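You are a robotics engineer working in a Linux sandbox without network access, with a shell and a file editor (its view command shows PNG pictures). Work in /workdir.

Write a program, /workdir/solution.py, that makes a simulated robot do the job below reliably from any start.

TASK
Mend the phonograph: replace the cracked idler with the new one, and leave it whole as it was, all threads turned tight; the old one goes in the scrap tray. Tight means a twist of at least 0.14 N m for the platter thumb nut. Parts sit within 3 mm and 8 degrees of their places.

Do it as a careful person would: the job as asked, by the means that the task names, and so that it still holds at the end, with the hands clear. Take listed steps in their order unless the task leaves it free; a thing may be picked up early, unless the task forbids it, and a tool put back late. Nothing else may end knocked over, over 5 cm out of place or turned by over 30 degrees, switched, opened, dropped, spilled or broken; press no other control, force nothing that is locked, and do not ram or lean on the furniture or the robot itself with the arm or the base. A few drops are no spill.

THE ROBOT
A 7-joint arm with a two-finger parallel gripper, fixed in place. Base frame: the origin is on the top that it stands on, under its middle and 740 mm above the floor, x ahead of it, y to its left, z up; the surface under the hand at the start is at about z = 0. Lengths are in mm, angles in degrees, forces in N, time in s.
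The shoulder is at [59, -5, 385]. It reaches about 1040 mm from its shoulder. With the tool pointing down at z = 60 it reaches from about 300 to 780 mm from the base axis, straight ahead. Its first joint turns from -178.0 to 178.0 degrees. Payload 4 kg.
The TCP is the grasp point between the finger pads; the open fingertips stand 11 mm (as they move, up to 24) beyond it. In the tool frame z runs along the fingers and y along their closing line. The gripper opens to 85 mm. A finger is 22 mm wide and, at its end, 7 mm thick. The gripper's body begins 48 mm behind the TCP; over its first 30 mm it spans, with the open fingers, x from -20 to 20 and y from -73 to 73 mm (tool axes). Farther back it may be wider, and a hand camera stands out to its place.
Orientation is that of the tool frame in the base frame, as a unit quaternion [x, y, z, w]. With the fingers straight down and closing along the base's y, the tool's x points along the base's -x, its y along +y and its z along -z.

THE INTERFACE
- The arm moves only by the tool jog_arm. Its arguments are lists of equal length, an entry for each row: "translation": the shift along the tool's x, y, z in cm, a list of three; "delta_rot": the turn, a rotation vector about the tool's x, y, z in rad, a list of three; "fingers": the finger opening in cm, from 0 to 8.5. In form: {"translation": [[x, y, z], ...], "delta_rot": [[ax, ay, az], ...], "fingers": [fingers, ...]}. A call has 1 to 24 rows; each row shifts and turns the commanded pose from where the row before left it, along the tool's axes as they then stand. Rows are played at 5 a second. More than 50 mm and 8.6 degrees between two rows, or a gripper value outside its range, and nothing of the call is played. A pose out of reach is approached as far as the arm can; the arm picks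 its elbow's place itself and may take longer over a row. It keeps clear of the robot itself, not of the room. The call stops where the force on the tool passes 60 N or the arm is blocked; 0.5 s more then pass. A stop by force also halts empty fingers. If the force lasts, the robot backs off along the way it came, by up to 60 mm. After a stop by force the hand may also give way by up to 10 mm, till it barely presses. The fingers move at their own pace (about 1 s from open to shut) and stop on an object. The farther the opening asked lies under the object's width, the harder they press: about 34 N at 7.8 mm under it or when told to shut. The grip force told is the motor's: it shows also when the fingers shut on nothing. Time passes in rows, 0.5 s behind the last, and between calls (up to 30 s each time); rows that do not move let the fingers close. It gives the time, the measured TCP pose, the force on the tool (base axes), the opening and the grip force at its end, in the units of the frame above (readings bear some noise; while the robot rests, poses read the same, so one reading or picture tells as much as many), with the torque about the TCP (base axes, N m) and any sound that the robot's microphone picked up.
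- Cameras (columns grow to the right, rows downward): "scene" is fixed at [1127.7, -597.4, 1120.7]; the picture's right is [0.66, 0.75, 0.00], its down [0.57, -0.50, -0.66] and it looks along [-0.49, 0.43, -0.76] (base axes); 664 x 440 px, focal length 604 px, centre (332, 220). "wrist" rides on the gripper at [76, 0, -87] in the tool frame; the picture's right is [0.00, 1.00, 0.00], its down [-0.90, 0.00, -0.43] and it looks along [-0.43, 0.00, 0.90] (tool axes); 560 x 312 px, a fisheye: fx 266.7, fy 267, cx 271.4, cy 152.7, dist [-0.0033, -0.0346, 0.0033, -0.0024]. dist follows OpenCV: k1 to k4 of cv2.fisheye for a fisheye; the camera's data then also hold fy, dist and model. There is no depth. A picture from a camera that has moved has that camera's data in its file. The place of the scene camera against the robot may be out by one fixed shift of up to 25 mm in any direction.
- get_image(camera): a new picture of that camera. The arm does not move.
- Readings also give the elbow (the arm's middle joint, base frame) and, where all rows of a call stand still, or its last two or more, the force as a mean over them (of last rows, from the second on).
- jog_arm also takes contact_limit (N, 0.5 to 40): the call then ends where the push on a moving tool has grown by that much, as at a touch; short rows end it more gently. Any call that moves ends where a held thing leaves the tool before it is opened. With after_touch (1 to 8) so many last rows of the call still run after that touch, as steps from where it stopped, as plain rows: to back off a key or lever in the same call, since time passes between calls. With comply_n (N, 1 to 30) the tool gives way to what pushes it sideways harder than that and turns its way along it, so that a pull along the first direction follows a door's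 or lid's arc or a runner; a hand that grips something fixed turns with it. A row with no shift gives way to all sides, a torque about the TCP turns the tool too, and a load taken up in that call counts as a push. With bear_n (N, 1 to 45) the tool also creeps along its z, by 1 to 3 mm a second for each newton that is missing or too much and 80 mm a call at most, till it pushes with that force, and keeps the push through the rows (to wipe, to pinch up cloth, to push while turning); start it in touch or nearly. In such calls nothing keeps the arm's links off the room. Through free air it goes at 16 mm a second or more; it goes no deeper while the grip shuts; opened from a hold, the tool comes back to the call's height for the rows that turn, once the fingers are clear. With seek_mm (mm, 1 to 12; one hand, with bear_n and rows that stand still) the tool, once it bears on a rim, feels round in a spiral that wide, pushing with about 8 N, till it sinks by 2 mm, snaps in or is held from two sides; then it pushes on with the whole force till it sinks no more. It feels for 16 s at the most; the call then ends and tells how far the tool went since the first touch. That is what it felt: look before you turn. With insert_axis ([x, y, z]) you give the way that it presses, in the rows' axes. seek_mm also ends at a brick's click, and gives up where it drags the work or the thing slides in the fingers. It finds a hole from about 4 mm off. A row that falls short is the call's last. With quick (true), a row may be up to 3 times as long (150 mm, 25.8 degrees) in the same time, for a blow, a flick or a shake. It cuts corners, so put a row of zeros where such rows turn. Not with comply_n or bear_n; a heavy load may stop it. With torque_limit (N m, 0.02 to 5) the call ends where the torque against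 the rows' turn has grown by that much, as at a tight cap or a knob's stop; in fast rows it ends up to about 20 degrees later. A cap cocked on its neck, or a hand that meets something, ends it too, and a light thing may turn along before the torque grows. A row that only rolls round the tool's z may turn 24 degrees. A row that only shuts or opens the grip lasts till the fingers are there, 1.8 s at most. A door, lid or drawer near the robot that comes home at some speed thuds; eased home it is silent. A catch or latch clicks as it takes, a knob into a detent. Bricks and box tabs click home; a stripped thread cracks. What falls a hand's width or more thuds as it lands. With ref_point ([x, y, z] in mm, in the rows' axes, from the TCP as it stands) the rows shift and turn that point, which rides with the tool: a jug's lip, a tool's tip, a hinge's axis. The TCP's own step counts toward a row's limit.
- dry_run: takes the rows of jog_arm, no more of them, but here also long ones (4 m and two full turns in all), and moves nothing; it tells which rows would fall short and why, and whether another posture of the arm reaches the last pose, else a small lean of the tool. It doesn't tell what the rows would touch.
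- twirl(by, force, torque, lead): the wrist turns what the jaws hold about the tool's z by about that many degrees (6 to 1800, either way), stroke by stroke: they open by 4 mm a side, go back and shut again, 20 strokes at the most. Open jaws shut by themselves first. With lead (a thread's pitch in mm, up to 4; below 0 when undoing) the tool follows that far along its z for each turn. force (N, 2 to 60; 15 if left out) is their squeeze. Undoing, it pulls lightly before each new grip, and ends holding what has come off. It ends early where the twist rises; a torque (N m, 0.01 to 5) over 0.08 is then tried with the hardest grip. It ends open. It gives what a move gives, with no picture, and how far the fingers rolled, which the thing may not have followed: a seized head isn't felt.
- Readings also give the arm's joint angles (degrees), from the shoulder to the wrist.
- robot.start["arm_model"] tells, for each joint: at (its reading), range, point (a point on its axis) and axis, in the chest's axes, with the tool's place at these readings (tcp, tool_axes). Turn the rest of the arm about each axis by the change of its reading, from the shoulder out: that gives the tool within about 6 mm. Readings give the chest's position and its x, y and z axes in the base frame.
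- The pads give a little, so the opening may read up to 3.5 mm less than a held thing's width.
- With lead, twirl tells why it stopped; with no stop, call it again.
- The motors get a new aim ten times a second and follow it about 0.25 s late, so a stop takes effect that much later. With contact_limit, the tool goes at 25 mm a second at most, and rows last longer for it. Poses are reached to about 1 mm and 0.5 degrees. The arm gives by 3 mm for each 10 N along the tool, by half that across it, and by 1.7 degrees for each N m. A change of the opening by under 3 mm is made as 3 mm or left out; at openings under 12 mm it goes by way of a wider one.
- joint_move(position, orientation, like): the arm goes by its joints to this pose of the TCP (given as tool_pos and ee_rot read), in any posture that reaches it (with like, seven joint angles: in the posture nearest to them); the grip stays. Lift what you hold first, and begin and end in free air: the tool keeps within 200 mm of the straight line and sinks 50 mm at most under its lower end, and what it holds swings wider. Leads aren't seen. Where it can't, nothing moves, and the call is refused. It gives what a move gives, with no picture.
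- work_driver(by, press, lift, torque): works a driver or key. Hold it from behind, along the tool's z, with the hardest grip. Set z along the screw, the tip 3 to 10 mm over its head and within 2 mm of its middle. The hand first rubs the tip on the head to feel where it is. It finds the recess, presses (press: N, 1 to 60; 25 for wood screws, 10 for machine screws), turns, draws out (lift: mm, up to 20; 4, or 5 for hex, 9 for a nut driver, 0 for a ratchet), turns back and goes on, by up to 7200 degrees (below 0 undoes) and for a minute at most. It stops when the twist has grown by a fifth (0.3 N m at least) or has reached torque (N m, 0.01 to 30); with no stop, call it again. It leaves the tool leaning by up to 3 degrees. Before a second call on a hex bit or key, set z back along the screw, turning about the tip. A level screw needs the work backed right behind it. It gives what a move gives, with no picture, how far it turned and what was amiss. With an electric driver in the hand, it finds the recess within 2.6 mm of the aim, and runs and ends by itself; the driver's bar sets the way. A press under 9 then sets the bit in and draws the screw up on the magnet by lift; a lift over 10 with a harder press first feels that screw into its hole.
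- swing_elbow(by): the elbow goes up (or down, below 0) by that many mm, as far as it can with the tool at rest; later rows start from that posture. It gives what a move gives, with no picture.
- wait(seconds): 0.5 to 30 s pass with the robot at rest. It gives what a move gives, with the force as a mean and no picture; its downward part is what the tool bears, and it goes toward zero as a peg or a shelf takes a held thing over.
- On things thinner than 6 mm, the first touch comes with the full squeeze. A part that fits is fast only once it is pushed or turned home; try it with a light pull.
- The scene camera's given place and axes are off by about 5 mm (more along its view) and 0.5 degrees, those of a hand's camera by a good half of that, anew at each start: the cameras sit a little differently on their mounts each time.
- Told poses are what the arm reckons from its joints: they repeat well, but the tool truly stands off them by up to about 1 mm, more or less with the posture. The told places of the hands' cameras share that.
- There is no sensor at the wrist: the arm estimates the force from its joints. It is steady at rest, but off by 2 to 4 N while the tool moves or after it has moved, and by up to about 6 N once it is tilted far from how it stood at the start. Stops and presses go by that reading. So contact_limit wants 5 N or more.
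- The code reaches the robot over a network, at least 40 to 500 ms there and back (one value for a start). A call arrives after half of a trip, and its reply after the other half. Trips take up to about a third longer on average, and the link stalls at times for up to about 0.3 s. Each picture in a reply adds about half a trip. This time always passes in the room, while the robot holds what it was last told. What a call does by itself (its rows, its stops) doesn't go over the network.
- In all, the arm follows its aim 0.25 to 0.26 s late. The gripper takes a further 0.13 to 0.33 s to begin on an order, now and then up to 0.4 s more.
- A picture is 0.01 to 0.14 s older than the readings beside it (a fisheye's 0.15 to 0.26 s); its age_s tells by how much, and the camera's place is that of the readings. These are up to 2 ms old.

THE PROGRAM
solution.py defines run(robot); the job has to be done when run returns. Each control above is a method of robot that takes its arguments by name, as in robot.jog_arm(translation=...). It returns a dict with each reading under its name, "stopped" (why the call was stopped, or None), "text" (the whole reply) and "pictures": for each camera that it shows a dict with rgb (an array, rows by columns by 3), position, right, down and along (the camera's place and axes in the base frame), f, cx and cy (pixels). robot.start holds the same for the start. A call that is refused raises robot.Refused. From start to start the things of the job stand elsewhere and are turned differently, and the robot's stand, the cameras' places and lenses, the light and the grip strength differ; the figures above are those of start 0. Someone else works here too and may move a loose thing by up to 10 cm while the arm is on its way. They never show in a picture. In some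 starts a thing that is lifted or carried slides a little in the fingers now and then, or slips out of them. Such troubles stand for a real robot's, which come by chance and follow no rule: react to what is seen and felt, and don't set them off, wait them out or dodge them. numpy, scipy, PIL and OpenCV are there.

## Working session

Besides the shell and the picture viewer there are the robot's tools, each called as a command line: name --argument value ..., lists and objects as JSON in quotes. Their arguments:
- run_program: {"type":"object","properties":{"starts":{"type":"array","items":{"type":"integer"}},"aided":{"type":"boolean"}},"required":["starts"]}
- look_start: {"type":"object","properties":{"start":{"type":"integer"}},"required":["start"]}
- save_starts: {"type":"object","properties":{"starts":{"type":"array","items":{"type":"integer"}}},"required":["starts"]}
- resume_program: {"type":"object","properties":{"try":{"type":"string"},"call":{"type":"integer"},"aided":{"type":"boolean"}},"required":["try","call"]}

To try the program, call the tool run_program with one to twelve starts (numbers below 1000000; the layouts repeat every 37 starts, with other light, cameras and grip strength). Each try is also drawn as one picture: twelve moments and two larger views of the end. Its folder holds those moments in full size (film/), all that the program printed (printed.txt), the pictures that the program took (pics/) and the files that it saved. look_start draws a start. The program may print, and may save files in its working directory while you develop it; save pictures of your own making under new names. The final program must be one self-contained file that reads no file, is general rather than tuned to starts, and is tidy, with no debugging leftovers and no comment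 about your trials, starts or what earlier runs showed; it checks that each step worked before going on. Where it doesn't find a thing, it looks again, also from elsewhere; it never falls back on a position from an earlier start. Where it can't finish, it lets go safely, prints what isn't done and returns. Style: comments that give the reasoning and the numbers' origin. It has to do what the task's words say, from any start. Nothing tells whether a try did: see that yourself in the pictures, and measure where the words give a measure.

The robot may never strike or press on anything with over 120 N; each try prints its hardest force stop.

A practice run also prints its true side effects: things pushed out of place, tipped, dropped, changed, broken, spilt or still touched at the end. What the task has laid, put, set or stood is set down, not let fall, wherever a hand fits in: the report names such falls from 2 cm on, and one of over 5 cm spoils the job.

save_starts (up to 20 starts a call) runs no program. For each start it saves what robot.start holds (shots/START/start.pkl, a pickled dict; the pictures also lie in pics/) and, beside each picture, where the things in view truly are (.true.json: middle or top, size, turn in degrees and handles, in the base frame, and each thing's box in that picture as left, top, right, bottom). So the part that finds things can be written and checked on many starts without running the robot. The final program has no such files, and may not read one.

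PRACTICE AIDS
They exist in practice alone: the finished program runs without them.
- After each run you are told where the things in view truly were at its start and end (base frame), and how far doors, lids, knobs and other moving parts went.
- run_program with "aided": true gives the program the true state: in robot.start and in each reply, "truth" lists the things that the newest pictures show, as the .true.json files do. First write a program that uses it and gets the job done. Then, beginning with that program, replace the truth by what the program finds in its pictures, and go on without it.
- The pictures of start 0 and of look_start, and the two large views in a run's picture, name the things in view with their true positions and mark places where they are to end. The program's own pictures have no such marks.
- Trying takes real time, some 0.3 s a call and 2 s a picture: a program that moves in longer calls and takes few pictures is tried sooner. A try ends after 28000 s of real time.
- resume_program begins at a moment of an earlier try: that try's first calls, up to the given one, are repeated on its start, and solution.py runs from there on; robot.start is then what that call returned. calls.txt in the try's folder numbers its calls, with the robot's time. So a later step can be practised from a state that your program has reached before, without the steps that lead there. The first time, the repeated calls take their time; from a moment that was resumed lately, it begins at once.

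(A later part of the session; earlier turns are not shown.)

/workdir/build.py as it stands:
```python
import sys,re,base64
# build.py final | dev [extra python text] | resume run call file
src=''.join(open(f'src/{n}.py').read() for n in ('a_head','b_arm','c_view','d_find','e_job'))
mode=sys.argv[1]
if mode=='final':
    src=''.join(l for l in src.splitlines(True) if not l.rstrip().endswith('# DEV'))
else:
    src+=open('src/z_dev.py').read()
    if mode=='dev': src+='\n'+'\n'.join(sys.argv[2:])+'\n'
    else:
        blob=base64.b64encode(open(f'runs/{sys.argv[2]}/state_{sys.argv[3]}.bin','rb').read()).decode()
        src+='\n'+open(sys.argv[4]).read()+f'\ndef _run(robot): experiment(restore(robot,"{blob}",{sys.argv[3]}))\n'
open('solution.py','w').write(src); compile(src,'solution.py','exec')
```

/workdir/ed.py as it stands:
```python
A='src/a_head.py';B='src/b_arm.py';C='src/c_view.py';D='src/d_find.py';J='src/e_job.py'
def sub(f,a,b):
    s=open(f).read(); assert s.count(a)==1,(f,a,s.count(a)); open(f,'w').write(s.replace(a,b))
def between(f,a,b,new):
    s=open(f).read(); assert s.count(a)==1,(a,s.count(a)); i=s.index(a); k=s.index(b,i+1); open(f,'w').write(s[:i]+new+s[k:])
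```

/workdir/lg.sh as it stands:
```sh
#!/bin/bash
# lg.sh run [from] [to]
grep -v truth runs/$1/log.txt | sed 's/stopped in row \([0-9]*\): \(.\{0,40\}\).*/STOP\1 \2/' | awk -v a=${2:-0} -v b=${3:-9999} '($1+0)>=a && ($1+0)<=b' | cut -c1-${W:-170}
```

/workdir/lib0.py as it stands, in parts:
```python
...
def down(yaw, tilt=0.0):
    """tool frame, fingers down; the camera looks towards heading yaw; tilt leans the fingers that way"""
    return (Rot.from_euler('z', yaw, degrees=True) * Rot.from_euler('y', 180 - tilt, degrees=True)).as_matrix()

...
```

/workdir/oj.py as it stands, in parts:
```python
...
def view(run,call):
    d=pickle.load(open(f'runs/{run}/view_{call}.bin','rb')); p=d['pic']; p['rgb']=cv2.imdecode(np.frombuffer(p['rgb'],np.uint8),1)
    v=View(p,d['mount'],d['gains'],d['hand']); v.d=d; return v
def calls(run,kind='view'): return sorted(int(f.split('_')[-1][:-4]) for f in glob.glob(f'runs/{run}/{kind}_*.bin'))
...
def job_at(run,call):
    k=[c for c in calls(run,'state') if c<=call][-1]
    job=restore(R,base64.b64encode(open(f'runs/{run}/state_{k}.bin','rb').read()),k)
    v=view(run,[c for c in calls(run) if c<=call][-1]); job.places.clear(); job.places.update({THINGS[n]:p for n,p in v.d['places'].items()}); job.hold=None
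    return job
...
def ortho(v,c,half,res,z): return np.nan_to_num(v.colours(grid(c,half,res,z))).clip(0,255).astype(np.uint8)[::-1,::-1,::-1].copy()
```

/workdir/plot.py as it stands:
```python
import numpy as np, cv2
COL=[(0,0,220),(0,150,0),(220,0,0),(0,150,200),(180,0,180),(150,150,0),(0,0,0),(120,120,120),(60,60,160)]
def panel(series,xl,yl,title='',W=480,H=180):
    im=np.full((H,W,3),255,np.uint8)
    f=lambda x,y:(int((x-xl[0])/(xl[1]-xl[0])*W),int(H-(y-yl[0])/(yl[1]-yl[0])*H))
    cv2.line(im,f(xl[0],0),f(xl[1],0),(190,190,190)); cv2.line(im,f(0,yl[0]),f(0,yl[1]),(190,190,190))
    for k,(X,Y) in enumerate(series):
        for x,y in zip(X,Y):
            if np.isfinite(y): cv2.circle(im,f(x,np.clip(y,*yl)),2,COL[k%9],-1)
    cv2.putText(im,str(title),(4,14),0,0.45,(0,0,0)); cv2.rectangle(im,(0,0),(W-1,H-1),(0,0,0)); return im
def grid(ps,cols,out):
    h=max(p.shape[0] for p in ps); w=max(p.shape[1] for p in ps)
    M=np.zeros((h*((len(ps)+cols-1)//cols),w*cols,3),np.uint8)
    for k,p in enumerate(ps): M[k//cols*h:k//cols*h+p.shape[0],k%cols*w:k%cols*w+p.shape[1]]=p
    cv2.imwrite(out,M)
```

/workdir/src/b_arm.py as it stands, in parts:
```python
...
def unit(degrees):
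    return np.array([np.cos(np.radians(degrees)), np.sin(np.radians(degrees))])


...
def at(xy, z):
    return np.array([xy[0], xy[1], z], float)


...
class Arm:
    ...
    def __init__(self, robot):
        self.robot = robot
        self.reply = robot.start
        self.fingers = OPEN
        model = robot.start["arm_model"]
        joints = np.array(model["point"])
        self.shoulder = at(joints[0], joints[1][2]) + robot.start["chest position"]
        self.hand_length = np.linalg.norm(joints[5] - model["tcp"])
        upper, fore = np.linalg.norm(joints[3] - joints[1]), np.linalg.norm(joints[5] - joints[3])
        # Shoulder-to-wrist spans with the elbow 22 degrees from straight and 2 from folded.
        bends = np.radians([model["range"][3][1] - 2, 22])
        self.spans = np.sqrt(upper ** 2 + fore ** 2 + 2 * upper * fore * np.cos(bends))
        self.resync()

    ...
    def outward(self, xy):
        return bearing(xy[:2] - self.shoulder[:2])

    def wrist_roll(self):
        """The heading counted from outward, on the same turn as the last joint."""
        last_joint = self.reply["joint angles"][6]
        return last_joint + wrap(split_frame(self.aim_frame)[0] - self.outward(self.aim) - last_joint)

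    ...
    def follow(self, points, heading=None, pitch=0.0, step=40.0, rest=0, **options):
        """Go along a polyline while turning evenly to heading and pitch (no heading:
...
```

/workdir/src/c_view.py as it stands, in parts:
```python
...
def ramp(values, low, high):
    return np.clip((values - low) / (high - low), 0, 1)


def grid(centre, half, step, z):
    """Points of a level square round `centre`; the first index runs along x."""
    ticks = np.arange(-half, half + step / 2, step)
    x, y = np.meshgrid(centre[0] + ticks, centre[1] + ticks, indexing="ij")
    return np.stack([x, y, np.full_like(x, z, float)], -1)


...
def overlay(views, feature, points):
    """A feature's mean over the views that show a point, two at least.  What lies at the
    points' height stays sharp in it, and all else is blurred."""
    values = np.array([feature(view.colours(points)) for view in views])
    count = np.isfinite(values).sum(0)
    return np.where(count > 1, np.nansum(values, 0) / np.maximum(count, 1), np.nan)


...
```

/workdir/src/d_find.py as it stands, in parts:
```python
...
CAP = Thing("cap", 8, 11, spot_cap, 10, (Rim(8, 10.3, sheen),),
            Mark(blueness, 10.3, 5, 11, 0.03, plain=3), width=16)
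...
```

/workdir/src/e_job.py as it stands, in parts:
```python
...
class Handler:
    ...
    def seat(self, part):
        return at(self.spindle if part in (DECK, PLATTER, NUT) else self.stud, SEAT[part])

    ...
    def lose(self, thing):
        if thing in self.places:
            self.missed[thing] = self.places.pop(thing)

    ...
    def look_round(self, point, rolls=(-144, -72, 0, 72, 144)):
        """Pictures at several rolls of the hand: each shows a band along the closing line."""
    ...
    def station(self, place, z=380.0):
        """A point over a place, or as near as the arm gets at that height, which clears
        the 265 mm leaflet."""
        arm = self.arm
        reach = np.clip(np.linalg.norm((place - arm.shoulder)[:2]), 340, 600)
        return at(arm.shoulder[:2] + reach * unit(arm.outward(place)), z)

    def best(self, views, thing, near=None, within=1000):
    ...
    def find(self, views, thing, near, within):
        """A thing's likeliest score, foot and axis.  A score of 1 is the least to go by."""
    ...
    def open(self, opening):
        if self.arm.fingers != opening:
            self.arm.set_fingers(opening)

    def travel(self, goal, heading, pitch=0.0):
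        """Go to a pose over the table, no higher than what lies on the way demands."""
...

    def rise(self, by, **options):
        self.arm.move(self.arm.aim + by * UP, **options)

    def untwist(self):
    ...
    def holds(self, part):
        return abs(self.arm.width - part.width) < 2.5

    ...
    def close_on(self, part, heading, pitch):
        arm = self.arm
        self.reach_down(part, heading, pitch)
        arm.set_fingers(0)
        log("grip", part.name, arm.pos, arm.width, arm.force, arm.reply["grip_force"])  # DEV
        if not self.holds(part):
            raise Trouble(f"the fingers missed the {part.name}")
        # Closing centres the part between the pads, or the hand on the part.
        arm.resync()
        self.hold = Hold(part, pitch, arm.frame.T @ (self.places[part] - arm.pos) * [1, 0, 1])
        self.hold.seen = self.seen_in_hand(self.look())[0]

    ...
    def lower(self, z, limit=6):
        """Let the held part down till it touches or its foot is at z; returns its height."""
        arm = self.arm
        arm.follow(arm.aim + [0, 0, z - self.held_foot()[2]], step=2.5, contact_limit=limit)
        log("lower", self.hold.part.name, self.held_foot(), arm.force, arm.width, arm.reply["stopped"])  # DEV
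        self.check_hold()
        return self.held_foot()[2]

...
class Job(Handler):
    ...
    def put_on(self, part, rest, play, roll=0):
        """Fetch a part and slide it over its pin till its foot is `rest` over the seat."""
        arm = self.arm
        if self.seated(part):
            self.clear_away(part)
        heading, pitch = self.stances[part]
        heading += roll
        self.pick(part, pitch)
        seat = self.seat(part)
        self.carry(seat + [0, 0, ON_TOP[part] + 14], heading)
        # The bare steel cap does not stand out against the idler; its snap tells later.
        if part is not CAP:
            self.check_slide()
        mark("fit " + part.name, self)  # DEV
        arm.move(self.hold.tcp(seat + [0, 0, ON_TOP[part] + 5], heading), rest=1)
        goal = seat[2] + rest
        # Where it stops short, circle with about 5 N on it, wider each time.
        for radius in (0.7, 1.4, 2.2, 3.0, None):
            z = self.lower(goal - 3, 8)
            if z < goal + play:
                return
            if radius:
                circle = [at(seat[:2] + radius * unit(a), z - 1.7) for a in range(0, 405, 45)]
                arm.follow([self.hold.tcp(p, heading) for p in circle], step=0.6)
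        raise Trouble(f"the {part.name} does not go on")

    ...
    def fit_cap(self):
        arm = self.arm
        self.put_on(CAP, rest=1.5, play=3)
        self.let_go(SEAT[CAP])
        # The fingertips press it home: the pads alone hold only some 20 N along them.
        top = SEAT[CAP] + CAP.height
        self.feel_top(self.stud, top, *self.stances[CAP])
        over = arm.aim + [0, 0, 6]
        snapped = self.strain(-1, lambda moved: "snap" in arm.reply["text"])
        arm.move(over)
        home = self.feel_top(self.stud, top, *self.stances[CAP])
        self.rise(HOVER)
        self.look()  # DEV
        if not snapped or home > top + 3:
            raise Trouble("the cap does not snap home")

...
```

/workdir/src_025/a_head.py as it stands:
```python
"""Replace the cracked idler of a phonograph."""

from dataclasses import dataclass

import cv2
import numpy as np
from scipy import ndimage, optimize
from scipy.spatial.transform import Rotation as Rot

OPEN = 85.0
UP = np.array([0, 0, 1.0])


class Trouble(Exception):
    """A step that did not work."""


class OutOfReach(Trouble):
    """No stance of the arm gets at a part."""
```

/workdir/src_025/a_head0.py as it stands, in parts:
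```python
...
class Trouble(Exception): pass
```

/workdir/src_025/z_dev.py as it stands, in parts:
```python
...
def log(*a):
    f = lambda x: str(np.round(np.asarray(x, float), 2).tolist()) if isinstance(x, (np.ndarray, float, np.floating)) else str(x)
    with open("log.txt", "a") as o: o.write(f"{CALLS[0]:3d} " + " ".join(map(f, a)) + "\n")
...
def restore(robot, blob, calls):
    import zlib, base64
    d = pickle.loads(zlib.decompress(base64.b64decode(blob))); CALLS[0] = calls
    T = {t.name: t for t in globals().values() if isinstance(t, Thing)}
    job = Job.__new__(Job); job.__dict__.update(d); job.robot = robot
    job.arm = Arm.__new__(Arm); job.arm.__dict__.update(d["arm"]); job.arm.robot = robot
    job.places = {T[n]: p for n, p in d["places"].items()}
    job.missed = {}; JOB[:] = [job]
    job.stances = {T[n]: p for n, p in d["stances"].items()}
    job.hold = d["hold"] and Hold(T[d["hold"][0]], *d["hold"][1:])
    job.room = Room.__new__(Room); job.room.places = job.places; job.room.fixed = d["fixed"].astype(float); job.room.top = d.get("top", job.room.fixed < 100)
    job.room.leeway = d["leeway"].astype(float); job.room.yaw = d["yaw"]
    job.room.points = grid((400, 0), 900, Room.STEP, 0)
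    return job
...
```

```bash
cd /workdir; W=330 ./lg.sh 030_start48 | sed 's/STOP[0-9]* the force.*//' 
```

```text
177 lower new idler [315.31, -61.47, 63.1] [-0.1, 0.6, -0.8] 43.9 
177 RESULT (0, 0) s 63.1 [-0.44, 0.08, 0.1] [-0.1, 0.6, -0.8] 0.0
180 lower new idler [317.31, -61.37, 81.4] [-1.2, 1.7, -0.6] 43.9 
181 STOPPED jog_arm STOP3 it sank and bears again, or is held from
181 time_s: 376.6 tool_pos: [315.5, -61.7, 87.4] ee_rot: [-0.559, 0.829, 0.003, -0.002] wrist_force: [0.0, 1.4, -0.2] mean force: [-2.14, 2.57, 4.49] moment: [-0.22, -0.02, 0.09] grip_width: 43.9 grip_force: 35.9 joint angles: [-14.0, 39.1, -0.2, 141.0, 22.6, 0.3, -120.8] elbow: [315.9, -69.9, 710.9] joints allow a turn about th
181 RESULT (1.6, 0) s 63.0 [-0.49, -0.27, -0.0] [0.0, 1.4, -0.2] 6.7
184 lower new idler [315.36, -60.41, 74.4] [-0.2, 1.5, -0.3] 43.9 
185 STOPPED jog_arm STOP3 it sank and bears again, or is held from
185 time_s: 385.7 tool_pos: [315.2, -61.3, 87.4] ee_rot: [-0.559, 0.829, 0.003, -0.001] wrist_force: [-0.3, 2.3, 0.5] mean force: [-0.58, 0.71, 4.26] moment: [-0.3, 0.03, 0.13] grip_width: 43.9 grip_force: 36.3 joint angles: [-14.2, 39.1, -0.2, 141.1, 21.3, 0.0, -119.3] elbow: [316.0, -69.9, 710.9] joints allow a turn about the 
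185 RESULT (0, 1.6) s 63.0 [-0.75, 0.16, -0.0] [-0.3, 2.3, 0.5] 3.7
188 lower new idler [314.91, -61.47, 63.1] [1.8, 0.0, 4.8] 43.9 None
188 RESULT (-2.5, 0) s 63.1 [-0.84, 0.08, 0.1] [1.8, 0.0, 4.8] 0.0
191 lower new idler [315.41, -64.99, 82.2] [0.5, 2.0, -0.9] 43.9 
192 STOPPED jog_arm STOP3 it sank and bears again, or is held from
192 time_s: 402.7 tool_pos: [315.4, -61.2, 87.2] ee_rot: [-0.559, 0.829, 0.002, 0.001] wrist_force: [1.4, 1.2, 0.2] mean force: [0.82, 1.77, 3.92] moment: [-0.12, 0.2, 0.04] grip_width: 43.9 grip_force: 36.3 joint angles: [-14.2, 39.2, -0.2, 141.3, 18.5, -0.4, -116.5] elbow: [316.0, -70.0, 711.0] joints allow a turn about the to
192 RESULT (0, -3.5) s 62.8 [-0.44, 0.28, -0.2] [1.4, 1.2, 0.2] 6.4
195 lower new idler [317.81, -61.27, 81.9] [-0.4, 0.9, -1.1] 43.9 
197 lower new idler [316.17, -61.7, 74.6] [-1.9, -0.4, 0.8] 43.9 
199 lower new idler [316.18, -61.47, 74.5] [-0.6, 0.7, 0.4] 43.9 
202 lower new idler [315.38, -61.83, 62.7] [-0.8, 0.1, -0.5] 43.9 
202 RESULT (1.6, 0) w 62.7 [-0.37, -0.28, -0.3] [-0.8, 0.1, -0.5] 19.5
205 lower new idler [315.18, -60.53, 74.5] [-0.1, 0.1, -0.6] 43.9 
207 lower new idler [315.18, -60.5, 74.6] [-0.4, -3.1, 0.2] 43.9 
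209 lower new idler [315.6, -60.7, 74.11] [-1.7, -1.8, -0.1] 43.9 
212 lower new idler [315.66, -60.83, 73.71] [-0.2, -0.2, -1.0] 43.9 
215 lower new idler [315.01, -61.67, 64.32] [0.1, 2.4, -1.7] 43.9 
215 RESULT (0, 1.6) w 64.32 [-0.74, -0.12, 1.32] [0.1, 2.4, -1.7] 28.5
218 lower new idler [314.23, -61.54, 74.31] [1.8, 3.1, -0.8] 43.9 
220 lower new idler [314.08, -61.68, 74.31] [3.4, 0.3, -2.2] 43.9 
222 lower new idler [314.14, -61.63, 74.31] [2.9, -0.3, -0.1] 43.9 
225 lower new idler [314.1, -61.66, 74.11] [2.1, 2.0, 1.0] 43.9 
228 lower new idler [314.54, -61.59, 62.61] [1.2, 1.0, 0.3] 43.9 
228 RESULT (-2.5, 0) w 62.61 [-1.22, -0.04, -0.39] [1.2, 1.0, 0.3] 27.9
231 lower new idler [314.47, -66.2, 81.82] [0.1, 0.7, -0.3] 43.9 
233 lower new idler [315.87, -64.9, 81.82] [0.4, 1.6, -0.7] 43.9 
235 lower new idler [314.67, -64.24, 81.52] [-0.3, 3.2, 0.1] 43.9 
238 lower new idler [318.13, -64.75, 81.52] [0.2, 0.7, 0.2] 43.9 
241 lower new idler [317.83, -66.62, 81.62] [-0.1, -0.4, -0.5] 43.9 
241 RESULT (0, -3.5) w 81.62 [2.08, -5.08, 18.62] [-0.1, -0.4, -0.5] 27.3
```

```bash
cd /workdir; cat > tmp2.py <<'EOF'
from ed import *
between(J,"        goal = seat[2] + rest\n","        raise Trouble(f\"the {part.name} does not go on",'''        goal = seat[2] + rest
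        for attempt in range(3):
            if attempt:
                # It rests on the pin's tip or on a shoulder: feel round for the way down.
                arm.follow(arm.aim, rest=2, bear_n=8, seek_mm=5, insert_axis=(-arm.frame[2]).tolist())
            if self.lower(goal - 3, 8) < goal + play:
                return
''')
sub(B,"        self.fingers = OPEN\n","        self.fingers = OPEN\n        self.snaps = 0      # how many the microphone has heard\n")
sub(B,"""**options)
            if self.reply["stopped"] or""","""**options)
            self.snaps += "heard: snap" in self.reply["text"]
            if self.reply["stopped"] or""")
sub(J,"""        arm = self.arm
        self.put_on(CAP, rest=1.5, play=3)
""","""        arm = self.arm
        snaps = arm.snaps
        self.put_on(CAP, rest=1.5, play=3)
""")
sub(J,"""lambda moved: "snap" in arm.reply["text"])""","lambda moved: arm.snaps > snaps)")
sub('src/z_dev.py',"job.arm.robot = robot\n","job.arm.robot = robot; job.arm.snaps = 0\n")
EOF
python tmp2.py; grep -h HEARD runs/029*/log.txt | cut -d' ' -f3- | sort | uniq -c; cat > off.py <<'EOF'
_mark=mark; _R=np.random.default_rng(3)
def mark(name,job):
    _mark(name,job)
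    if name in ("fit new idler","fit cap","fit platter","fit thumb nut"):
        e=at(2.5*unit(_R.uniform(0,360)),0); job.hold.offset+=e; log("ERR",e)
EOF
python build.py dev "$(cat off.py)"
```

```text
     11 jog_arm heard: pop
     11 jog_arm heard: snap
```

run_program --starts '[5,10,11,9]' --aided true

```text
start 5: the program ran to its end; ended at 522 s after 261 calls; force stops 0; side effects: none; picture: runs/031_start5/film.png
truly, at the start (base frame, mm): phonograph deck middle [435.0, 56.0, 61.0], turned 33.0 degrees; new idler middle [592.0, 222.0, 6.0], turned -10.0 degrees; phonograph platter middle [410.0, 40.0, 87.0], turned 33.0 degrees; platter thumb nut middle [410.0, 40.0, 120.0], turned 33.0 degrees; scrap tray top [692.0, 370.0, 4.0], turned 10.0 degrees
truly, at the end (base frame, mm): phonograph deck middle [435.0, 56.0, 61.0], turned 33.0 degrees; new idler middle [408.0, -18.0, 69.0], turned 38.0 degrees; phonograph platter middle [596.0, 536.0, 24.0], turned 72.0 degrees; platter thumb nut middle [335.0, 205.0, 9.0], turned -56.0 degrees; cracked idler middle [692.0, 367.0, 10.0], turned -32.0 degrees; scrap tray top [692.0, 370.0, 4.0], turned 10.0 degrees; phonograph leaflet middle [304.0, 379.0, 133.0], turned 25.0 degrees
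Trouble: the cap does not snap home
Trouble: the seat of the cap cannot be made out
Trouble: the fingers met something on their way to the cap
Trouble: the fingers met something on their way to the cap
Trouble: the fingers met something on their way to the cap
Trouble: the fingers met something on their way to the cap
Trouble: the fingers met something on their way to the cap
Not done: fit the cap, fit the platter, start the thumb nut, tighten the thumb nut

start 10: the program ran to its end; ended at 723 s after 322 calls; force stops 0; side effects: none; picture: runs/031_start10/film.png
truly, at the start (base frame, mm): phonograph deck middle [712.0, -11.0, 61.0], turned 138.0 degrees; new idler middle [341.0, 183.0, 6.0], turned -93.0 degrees; phonograph platter middle [734.0, -31.0, 87.0], turned 138.0 degrees; platter thumb nut middle [734.0, -31.0, 120.0], turned 138.0 degrees; scrap tray top [403.0, 21.0, 4.0], turned 2.0 degrees; phonograph leaflet middle [477.0, -316.0, 133.0], turned -176.0 degrees; scrap tray middle [403.0, 21.0, 11.0], turned 2.0 degrees
truly, at the end (base frame, mm): phonograph deck middle [712.0, -11.0, 61.0], turned 138.0 degrees; phonograph platter middle [734.0, -31.0, 87.0], turned 139.0 degrees; platter thumb nut middle [734.0, -31.0, 120.0], turned -152.0 degrees; cracked idler middle [404.0, 20.0, 10.0], turned 129.0 degrees; scrap tray top [403.0, 21.0, 4.0], turned 2.0 degrees; phonograph leaflet middle [477.0, -316.0, 133.0], turned -176.0 degrees; scrap tray middle [403.0, 21.0, 11.0], turned 2.0 degrees
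The phonograph is mended.

start 11: the program ran to its end; ended at 596 s after 324 calls; force stops 0; side effects: none; picture: runs/031_start11/film.png
truly, at the start (base frame, mm): phonograph deck middle [375.0, -9.0, 61.0], turned 4.0 degrees; new idler middle [869.0, -76.0, 6.0], turned -25.0 degrees; phonograph platter middle [345.0, -12.0, 87.0], turned 4.0 degrees; platter thumb nut middle [345.0, -12.0, 120.0], turned 4.0 degrees; scrap tray top [703.0, -67.0, 4.0], turned -93.0 degrees; scrap tray middle [703.0, -67.0, 11.0], turned -93.0 degrees
truly, at the end (base frame, mm): phonograph deck middle [374.0, -9.0, 61.0], turned 4.0 degrees; phonograph platter middle [345.0, -12.0, 87.0], turned 8.0 degrees; platter thumb nut middle [345.0, -12.0, 120.0], turned 76.0 degrees; cracked idler middle [705.0, -65.0, 10.0], turned 80.0 degrees; scrap tray top [703.0, -67.0, 4.0], turned -93.0 degrees; phonograph leaflet middle [575.0, 303.0, 133.0], turned 1.0 degrees; scrap tray middle [703.0, -67.0, 11.0], turned -93.0 degrees
The phonograph is mended.

start 9: the program ran to its end; ended at 610 s after 311 calls; force stops 0; side effects: none; picture: runs/031_start9/film.png
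truly, at the start (base frame, mm): phonograph deck middle [274.0, 308.0, 61.0], turned 33.0 degrees; new idler middle [544.0, 461.0, 6.0], turned 164.0 degrees; phonograph platter middle [249.0, 291.0, 87.0], turned 33.0 degrees; platter thumb nut middle [249.0, 291.0, 120.0], turned 33.0 degrees; scrap tray top [459.0, 525.0, 4.0], turned 47.0 degrees; phonograph leaflet middle [14.0, 497.0, 133.0], turned 37.0 degrees
truly, at the end (base frame, mm): phonograph deck middle [274.0, 308.0, 61.0], turned 33.0 degrees; phonograph platter middle [249.0, 291.0, 87.0], turned 31.0 degrees; platter thumb nut middle [249.0, 291.0, 120.0], turned 112.0 degrees; cracked idler middle [460.0, 529.0, 10.0], turned -177.0 degrees; scrap tray top [459.0, 525.0, 4.0], turned 47.0 degrees; phonograph leaflet middle [14.0, 497.0, 133.0], turned 37.0 degrees; scrap tray middle [459.0, 525.0, 11.0], turned 47.0 degrees
The phonograph is mended.
```

```bash
cd /workdir; for s in 5 10 11 9; do echo "--- $s"; W=125 ./lg.sh 031_start$s 150 | grep -E "ERR|lower|top|TROUB|in hand|HEARD|twist held|measure (new|cra)" | sed 's/STOP[0-9]* the force.*//; s/ tcp.*//' | head -40; done
```

```text
--- 5
151 lower cracked idler [692.22, 367.12, 5.09] [-0.9, 0.1, -2.1] 43.5 
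158 measure new idler [603.6, 153.53, 0.0] 1.0 last [591.5, 223.6, 0.0]
160 measure new idler [603.64, 152.94, 0.0] 0.99 last [603.6, 153.53, 0.0]
167 in hand 0.06 0 11
167 ERR [2.15, 1.28, 0.0]
169 lower new idler [408.59, -17.01, 79.72] [0.2, 3.2, -3.4] 43.9 
171 lower new idler [408.25, -16.1, 62.79] [-1.5, 0.1, -0.7] 43.9 
175 measure new idler [407.06, -18.1, 63.0] 0.98 last [407.48, -18.64, 63.0]
184 ERR [0.21, 2.49, 0.0]
186 lower cap [407.28, -17.9, 78.99] [-1.2, 0.5, 0.9] 12.2 
191 top [407.0, -18.3, 84.1] [0.1, 0.4, 0.6] 
207 top [407.2, -17.5, 84.3] [0.0, 1.4, -0.2] 
209 TROUBLE the cap does not snap home
219 TROUBLE the seat of the cap cannot be made out
225 measure new idler [407.75, -17.91, 63.0] 0.8 last [407.06, -18.1, 63.0]
226 TROUBLE the fingers met something on their way to the cap
234 measure new idler [408.05, -18.08, 63.0] 0.8 last [407.75, -17.91, 63.0]
235 TROUBLE the fingers met something on their way to the cap
241 measure new idler [407.9, -18.2, 63.0] 0.83 last [408.05, -18.08, 63.0]
242 TROUBLE the fingers met something on their way to the cap
248 measure new idler [407.67, -18.09, 63.0] 0.82 last [407.9, -18.2, 63.0]
249 TROUBLE the fingers met something on their way to the cap
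255 measure new idler [407.97, -18.08, 63.0] 0.81 last [407.67, -18.09, 63.0]
256 TROUBLE the fingers met something on their way to the cap
--- 10
156 measure cracked idler [790.9, -19.17, 63.0] 0.96 last [791.29, -19.0, 63.0]
165 lower cracked idler [403.62, 20.0, 4.87] [-0.4, -0.9, -1.1] 44.0 
172 measure new idler [341.41, 182.38, 0.0] 0.93 last [340.23, 177.67, 0.0]
180 in hand 0.13 0 8
180 ERR [2.15, 1.28, 0.0]
182 lower new idler [793.88, -18.97, 63.88] [3.2, 0.0, 3.9] 43.7 None
186 measure new idler [790.78, -19.42, 63.0] 1.0 last [790.9, -19.17, 63.0]
194 ERR [0.21, 2.49, 0.0]
196 lower cap [791.59, -20.89, 76.53] [-1.3, -2.5, 3.9] 15.9 None
201 top [791.61, -19.15, 87.86] [-0.4, -1.0, 0.3] 
211 HEARD jog_arm heard: snap
214 top [790.81, -19.45, 86.56] [-1.0, -0.2, 0.1] 
226 in hand 0.28 0 4
226 ERR [0.79, -2.37, 0.0]
229 lower platter [735.9, -32.35, 62.9] [1.8, -3.3, -0.8] 37.7 None
243 in hand 0.61 0 12
243 ERR [-2.17, -1.23, 0.0]
245 lower thumb nut [735.03, -34.17, 117.4] [0.1, -3.4, 3.3] 27.8 None
312 twist held 0.32
317 top [733.4, -32.0, 128.3] [-1.9, -0.7, 1.2] 
--- 11
151 measure cracked idler [315.44, -61.13, 63.0] 0.92 last [315.6, -60.61, 63.0]
160 lower cracked idler [703.86, -65.02, 4.4] [-0.1, 0.5, -0.1] 43.5 
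167 measure new idler [869.67, -75.7, 0.0] 1.0 last [866.6, -71.57, 0.0]
173 lower new idler [770.64, 80.56, 0.08] [-0.5, -0.1, 0.4] 44.1 
177 measure new idler [771.01, 80.35, 0.0] 0.99 last [770.64, 80.56, 0.0]
184 in hand 0.08 0 6
184 ERR [2.15, 1.28, 0.0]
186 lower new idler [314.3, -62.14, 79.99] [-1.2, -2.7, -0.9] 44.1 
188 lower new idler [313.78, -63.05, 62.59] [0.4, -0.2, 6.0] 44.1 None
192 measure new idler [315.74, -61.3, 63.0] 0.99 last [315.44, -61.13, 63.0]
201 ERR [0.21, 2.49, 0.0]
203 lower cap [315.4, -62.02, 82.42] [0.3, 0.2, 0.2] 16.0 
204 HEARD jog_arm heard: snap STOP3 it sank an
205 lower cap [313.01, -60.54, 75.19] [0.3, 0.0, 5.9] 16.0 None
210 top [316.3, -61.7, 86.1] [-0.4, -0.1, 1.8] 
214 top [315.6, -61.4, 86.1] [0.7, 0.1, 0.0] 
226 in hand 0.22 0 10
226 ERR [0.79, -2.37, 0.0]
229 lower platter [347.15, -12.43, 62.92] [2.4, -2.2, -3.7] 37.6 
243 in hand 0.24 2 12
243 ERR [-2.17, -1.23, 0.0]
245 lower thumb nut [345.41, -11.2, 122.11] [0.4, -0.2, 0.4] 27.2 
247 lower thumb nut [345.29, -13.92, 118.31] [1.6, 0.4, -0.7] 27.6 
314 twist held 0.29
319 top [345.0, -11.4, 128.1] [0.9, -0.4, 0.9] 
--- 9
152 lower cracked idler [460.13, 529.48, 4.1] [-0.6, 1.1, 1.2] 43.7 
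159 measure new idler [544.46, 461.85, 0.0] 0.99 last [536.5, 469.27, 0.0]
161 measure new idler [543.75, 461.21, 0.0] 0.97 last [544.46, 461.85, 0.0]
168 in hand 0.13 0 8
168 ERR [2.15, 1.28, 0.0]
170 lower new idler [248.71, 233.51, 82.31] [-0.3, 0.1, -0.8] 43.7 
172 lower new idler [247.53, 230.1, 62.89] [-0.1, 1.2, 2.6] 43.7 
176 measure new idler [248.58, 233.68, 63.0] 0.99 last [248.57, 234.13, 63.0]
185 ERR [0.21, 2.49, 0.0]
187 lower cap [249.38, 232.91, 82.69] [0.8, 1.0, 1.6] 15.6 
189 lower cap [245.75, 232.89, 76.58] [1.4, -0.4, -0.1] 15.6 
194 top [248.4, 233.9, 87.1] [0.8, 1.9, 2.1] 
199 HEARD jog_arm heard: snap
202 top [248.4, 234.1, 85.8] [0.3, -0.5, 0.9] 
214 in hand 0.32 0 10
214 ERR [0.79, -2.37, 0.0]
216 lower platter [248.61, 293.1, 109.71] [-2.9, 1.5, -2.6] 37.2 
218 lower platter [247.45, 293.38, 63.4] [0.7, -0.6, -3.6] 37.2 
232 in hand 0.82 0 8
232 ERR [-2.17, -1.23, 0.0]
234 lower thumb nut [251.86, 291.31, 117.4] [2.6, -1.4, 1.1] 27.4 
301 twist held 0.24
306 top [249.7, 292.6, 127.9] [1.3, -0.5, 0.4] 
```

View /workdir/runs/031_start5/film.png

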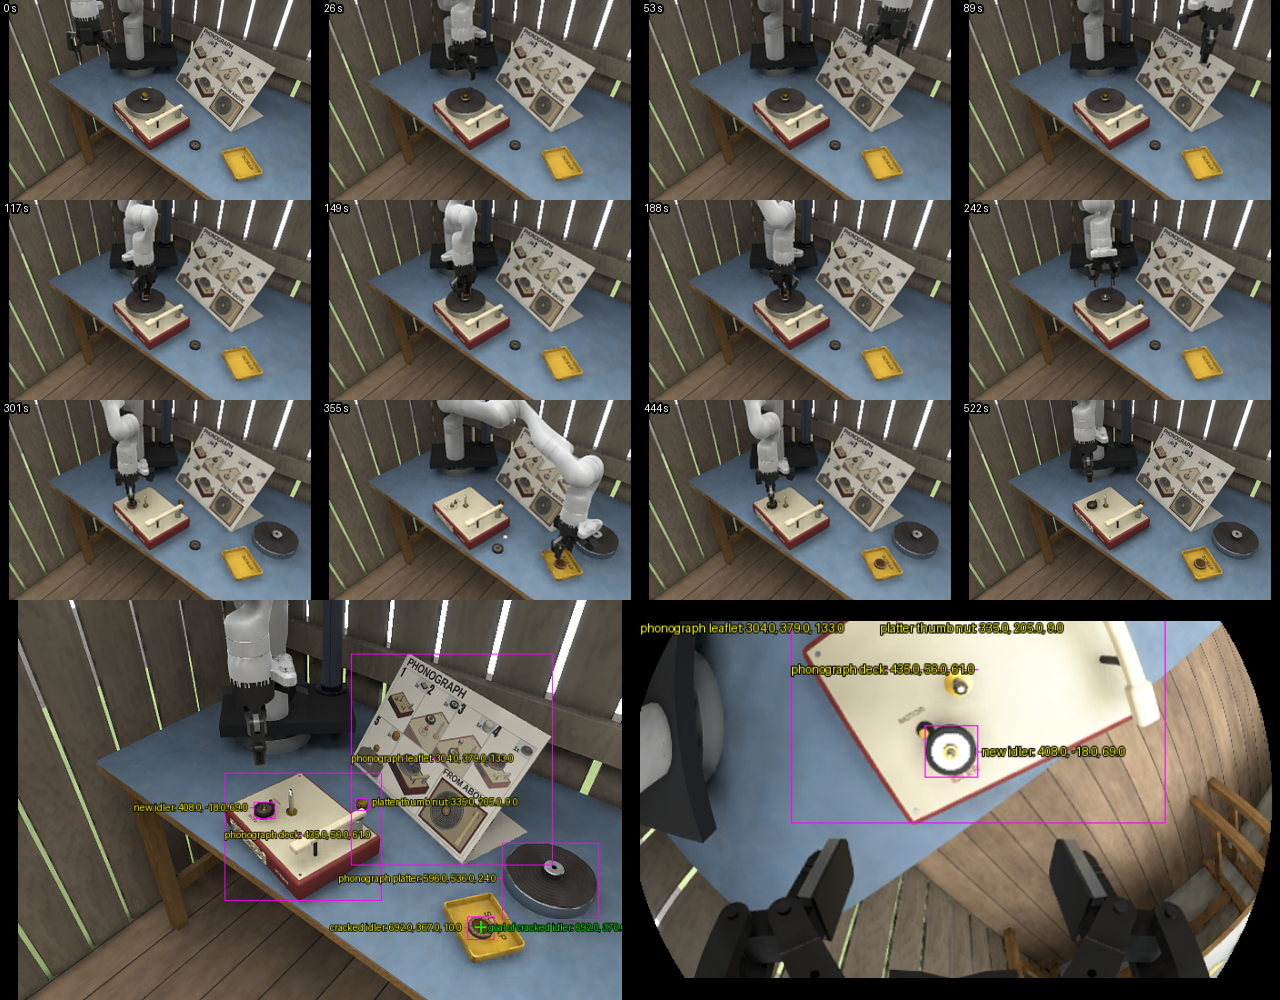

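```bash
cd /workdir; grep -E "^(17[6-9]|18[0-9]|19[0-3]) " runs/031_start5/trace.txt | sed 's/ j=.*f=/ f=/; s/ m=.*w=/ w=/' | cut -c1-170; awk '$1>=176 && $1<=226' runs/031_start5/log.txt | grep -v strain | sed "s/.*\(\['idler', 'cap'\], [^)]*\).*/   cap \1/" | cut -c1-150 | grep -v truth; cat > tmp1.py <<'EOF'
from oj import *
r='031_start5'
ks=[k for k in calls(r) if 176<=k<=226]; print(ks)
mont([np.asarray(view(r,k).lens['rgb'])[60:,130:430,::-1].copy() for k in ks[:8]],4,'v/t.png')
EOF
python tmp1.py
```

```text
176 jog_arm t=398.9 p=[407.6, -18.6, 142.7] f=[-1.5, -0.8, -1.4] w=31.6 g=0.0 
177 jog_arm t=402.9 p=[550.0, 189.6, 81.6] f=[-1.5, 1.7, -0.7] w=31.6 g=0.0 
179 jog_arm t=406.5 p=[550.2, 190.0, 27.0] f=[-1.1, 0.0, -1.2] w=31.6 g=0.1 
180 jog_arm t=408.7 p=[549.9, 189.7, 26.6] f=[-1.5, 0.2, -1.5] w=16.0 g=39.7 
182 jog_arm t=410.7 p=[550.0, 190.1, 52.1] f=[-1.4, 0.5, -2.6] w=16.0 g=39.5 
183 jog_arm t=416.4 p=[429.9, 12.4, 130.8] f=[-1.7, 1.0, -1.5] w=12.2 g=33.8 
184 jog_arm t=418.2 p=[407.0, -17.8, 123.9] f=[0.5, 2.4, -1.7] w=12.2 g=34.2 
185 jog_arm t=419.5 p=[403.8, -18.6, 114.5] f=[-2.0, 2.6, -0.8] w=12.2 g=34.8 
186 jog_arm t=421.7 p=[404.9, -18.5, 105.6] f=[-1.2, 0.5, 0.9] w=12.2 g=34.7 stopped in row 6: the force on the tool changed by as much as was asked; the commanded pose n
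187 jog_arm t=423.5 p=[404.8, -18.5, 105.6] f=[-1.4, -0.9, 0.0] w=31.6 g=0.0 
188 jog_arm t=424.7 p=[404.6, -18.1, 161.2] f=[-0.5, 0.9, -2.9] w=31.6 g=0.1 
189 jog_arm t=426.9 p=[404.3, -18.0, 160.7] f=[-0.5, 0.9, -2.9] w=0.0 g=31.7 
190 jog_arm t=428.2 p=[406.5, -17.4, 121.4] f=[-1.4, 0.7, -1.1] w=0.0 g=31.9 
191 jog_arm t=430.8 p=[407.0, -18.3, 108.3] f=[0.1, 0.4, 0.6] w=0.0 g=32.0 stopped in row 9: the force on the tool changed by as much as was asked; the commanded pose now
192 jog_arm t=431.9 p=[407.1, -18.4, 108.3] f=[-0.2, 0.1, 2.6] w=0.0 g=32.2 
193 jog_arm t=432.9 p=[406.9, -18.5, 108.2] f=[-0.1, -0.2, 7.4] w=0.0 g=32.3 
   cap ['idler', 'cap'], [550.0, 191.0, 6.0], 0
178 measure cap [549.8, 190.29, 0.0] 0.96 last [550.03, 190.35, 0.0] tcp [550.0, 189.6, 81.6] [8.3, 55.1, -21.6, 89.5, 27.6, 40.6, -6.4]
180 grip cap [549.9, 189.7, 26.6] 16.0 [-1.5, 0.2, -1.5] 39.7
   cap ['idler', 'cap'], [551.0, 190.0, 6.0], 0
184 == fit cap t= 418.2
184 ERR [0.21, 2.49, 0.0]
186 lower cap [407.28, -17.9, 78.99] [-1.2, 0.5, 0.9] 12.2 stopped in row 6: the force on the tool changed by as much as was asked; the commanded pose
191 top [407.0, -18.3, 84.1] [0.1, 0.4, 0.6] stopped in row 9: the force on the tool changed by as much as was asked; the commanded pose now lies on t
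207 top [407.2, -17.5, 84.3] [0.0, 1.4, -0.2] stopped in row 9: the force on the tool changed by as much as was asked; the commanded pose now lies on 
   cap ['idler', 'cap'], [395.0, -22.0, 82.0], 105
209 TROUBLE the cap does not snap home
209 == trouble t= 450.4
   cap ['idler', 'cap'], [395.0, -22.0, 82.0], 105
   cap ['idler', 'cap'], [395.0, -22.0, 82.0], 105
215 best new idler 0.35 [407.72, -19.26, 63.0]
   cap ['idler', 'cap'], [395.0, -22.0, 82.0], 105
217 best new idler 0.35 [407.72, -19.26, 63.0]
   cap ['idler', 'cap'], [395.0, -22.0, 82.0], 105
219 best new idler 0.35 [407.72, -19.26, 63.0]
219 TROUBLE the seat of the cap cannot be made out
219 == trouble t= 461.4
   cap ['idler', 'cap'], [395.0, -22.0, 82.0], 105
   cap ['idler', 'cap'], [395.0, -22.0, 82.0], 105
225 measure new idler [407.75, -17.91, 63.0] 0.8 last [407.06, -18.1, 63.0] tcp [407.6, -17.6, 156.5] [-31.5, 36.9, -39.1, 123.2, 42.1, 33.7, 56.1]
226 TROUBLE the fingers met something on their way to the cap
226 == trouble t= 472.2
[178, 181, 209, 210, 215, 217, 219, 220, 225]
```

View /workdir/v/t.png

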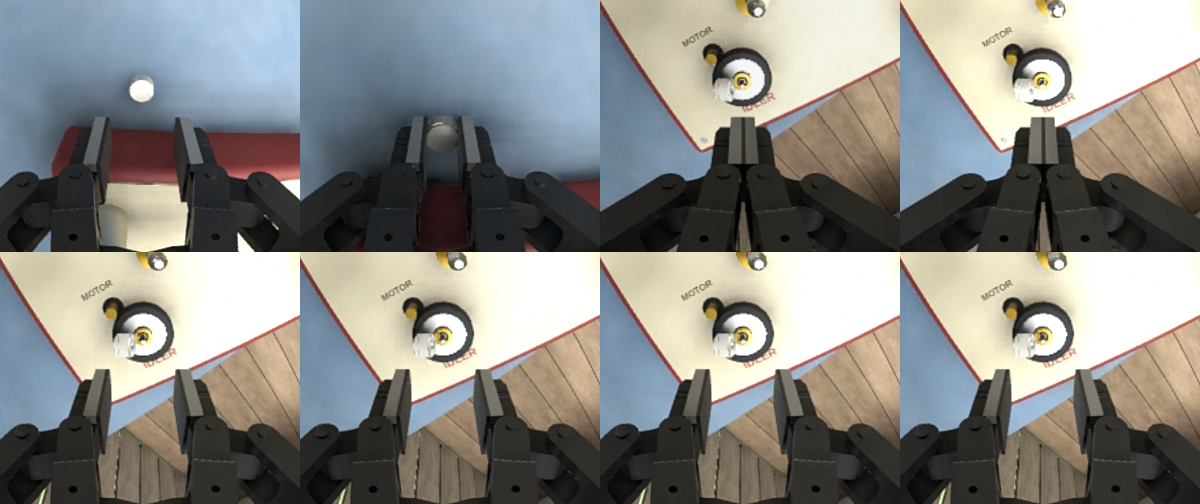

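```bash
cd /workdir; cat > tmp2.py <<'EOF'
from ed import *
sub(J,"""        # The bare steel cap does not stand out against the idler; its snap tells later.
""","""        if not self.holds(part):
            raise Trouble(f"the {part.name} has turned in the fingers")
        # The bare steel cap does not stand out against the idler; its snap tells later.
""")
EOF
python tmp2.py; cat > exp.py <<'EOF'
def experiment(job):
    job.open(OPEN); p=at(job.stud,230); job.travel(p,job.arm.outward(p)+job.arm.wrist_roll())
    vs=job.look_round(p); job.lose(CAP); log(job.find(vs,CAP,p,368))
    p=at(job.stud,170); vs=job.look_round(p); log(job.find(vs,CAP,p,100))
EOF
python build.py resume 031_start5 209 exp.py
```

```text
(no output)
```

resume_program --try "031_start5" --call 209 --aided true

```text
start 5: the program ran to its end; ended at 491 s after 22 calls; force stops 0; side effects: none; picture: runs/032_start5/film.png
truly, at the start (base frame, mm): phonograph deck middle [435.0, 56.0, 61.0], turned 33.0 degrees; new idler middle [592.0, 222.0, 6.0], turned -10.0 degrees; phonograph platter middle [410.0, 40.0, 87.0], turned 33.0 degrees; platter thumb nut middle [410.0, 40.0, 120.0], turned 33.0 degrees; scrap tray top [692.0, 370.0, 4.0], turned 10.0 degrees
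truly, at the end (base frame, mm): phonograph deck middle [435.0, 56.0, 61.0], turned 33.0 degrees; new idler middle [408.0, -18.0, 69.0], turned 37.0 degrees; phonograph platter middle [596.0, 536.0, 24.0], turned 72.0 degrees; idler cap middle [395.0, -22.0, 82.0], turned 143.0 degrees; platter thumb nut middle [335.0, 205.0, 9.0], turned -56.0 degrees; cracked idler middle [692.0, 367.0, 10.0], turned -32.0 degrees; scrap tray top [692.0, 370.0, 4.0], turned 10.0 degrees; phonograph leaflet middle [304.0, 379.0, 133.0], turned 25.0 degrees
```

```bash
cd /workdir; ./lg.sh 032_start5; cat > tmp1.py <<'EOF'
from oj import *
r='032_start5'; job=job_at('031_start5',209)
ks=calls(r); vs=[view(r,k) for k in ks[:5]]
ims=[ortho(v,job.stud,45,0.4,83) for v in vs]
pts=grid(job.stud,45,0.4,83); b=overlay(vs,blueness,pts)
g=lambda a,lo,hi: cv2.cvtColor((ramp(np.nan_to_num(a),lo,hi)*255).astype(np.uint8)[::-1,::-1],cv2.COLOR_GRAY2BGR)
ims.append(g(b,3,5.7))
mont(ims,6,'v/t.png')
EOF
python tmp1.py
```

```text
221 marks cap 1.66 [580.56, 126.9, 0.0] 0.7 [502.56, 207.9, 58.0] 0.51 [394.56, -21.6, 75.0]
221 (np.float64(1.6552413900279084), array([580.55795143, 126.90454857,   0.        ]), array([0., 0., 1.]))
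231 marks cap 1.08 [353.56, -104.6, 0.0] 0.3 [446.56, -70.1, 58.0] 0.51 [394.06, -22.1, 75.0]
231 (np.float64(1.0828119639093179), array([ 353.55795143, -104.59545143,    0.        ]), array([0., 0., 1.]))
```

View /workdir/v/t.png

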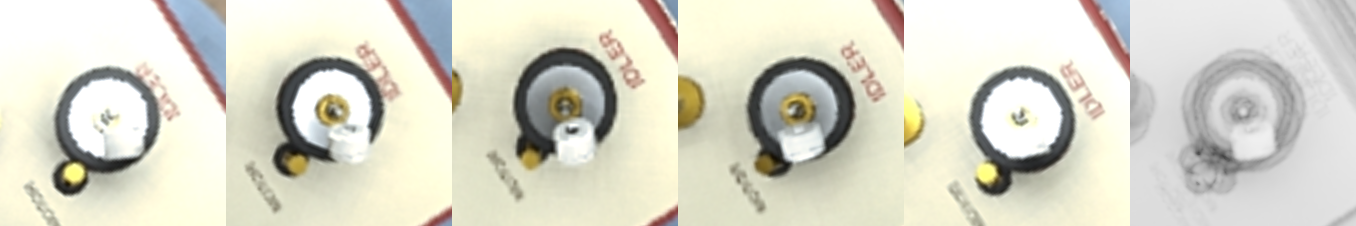

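```bash
cd /workdir; cat > tmp1.py <<'EOF'
from oj import *
r='032_start5'; job=job_at('031_start5',209)
ks=calls(r); ims=[]
g=lambda a,lo,hi: cv2.cvtColor((ramp(np.nan_to_num(a),lo,hi)*255).astype(np.uint8)[::-1,::-1],cv2.COLOR_GRAY2BGR)
for vs,c in (([view(r,k) for k in ks[:5]],(580.6,126.9)),([view(r,k) for k in ks[5:]],(353.6,-104.6))):
    ims+=[ortho(v,c,45,0.45,10.3) for v in vs]+[g(overlay(vs,blueness,grid(c,45,0.45,10.3)),3,5.7)]
mont(ims,6,'v/t.png')
EOF
python tmp1.py
```

```text
(no output)
```

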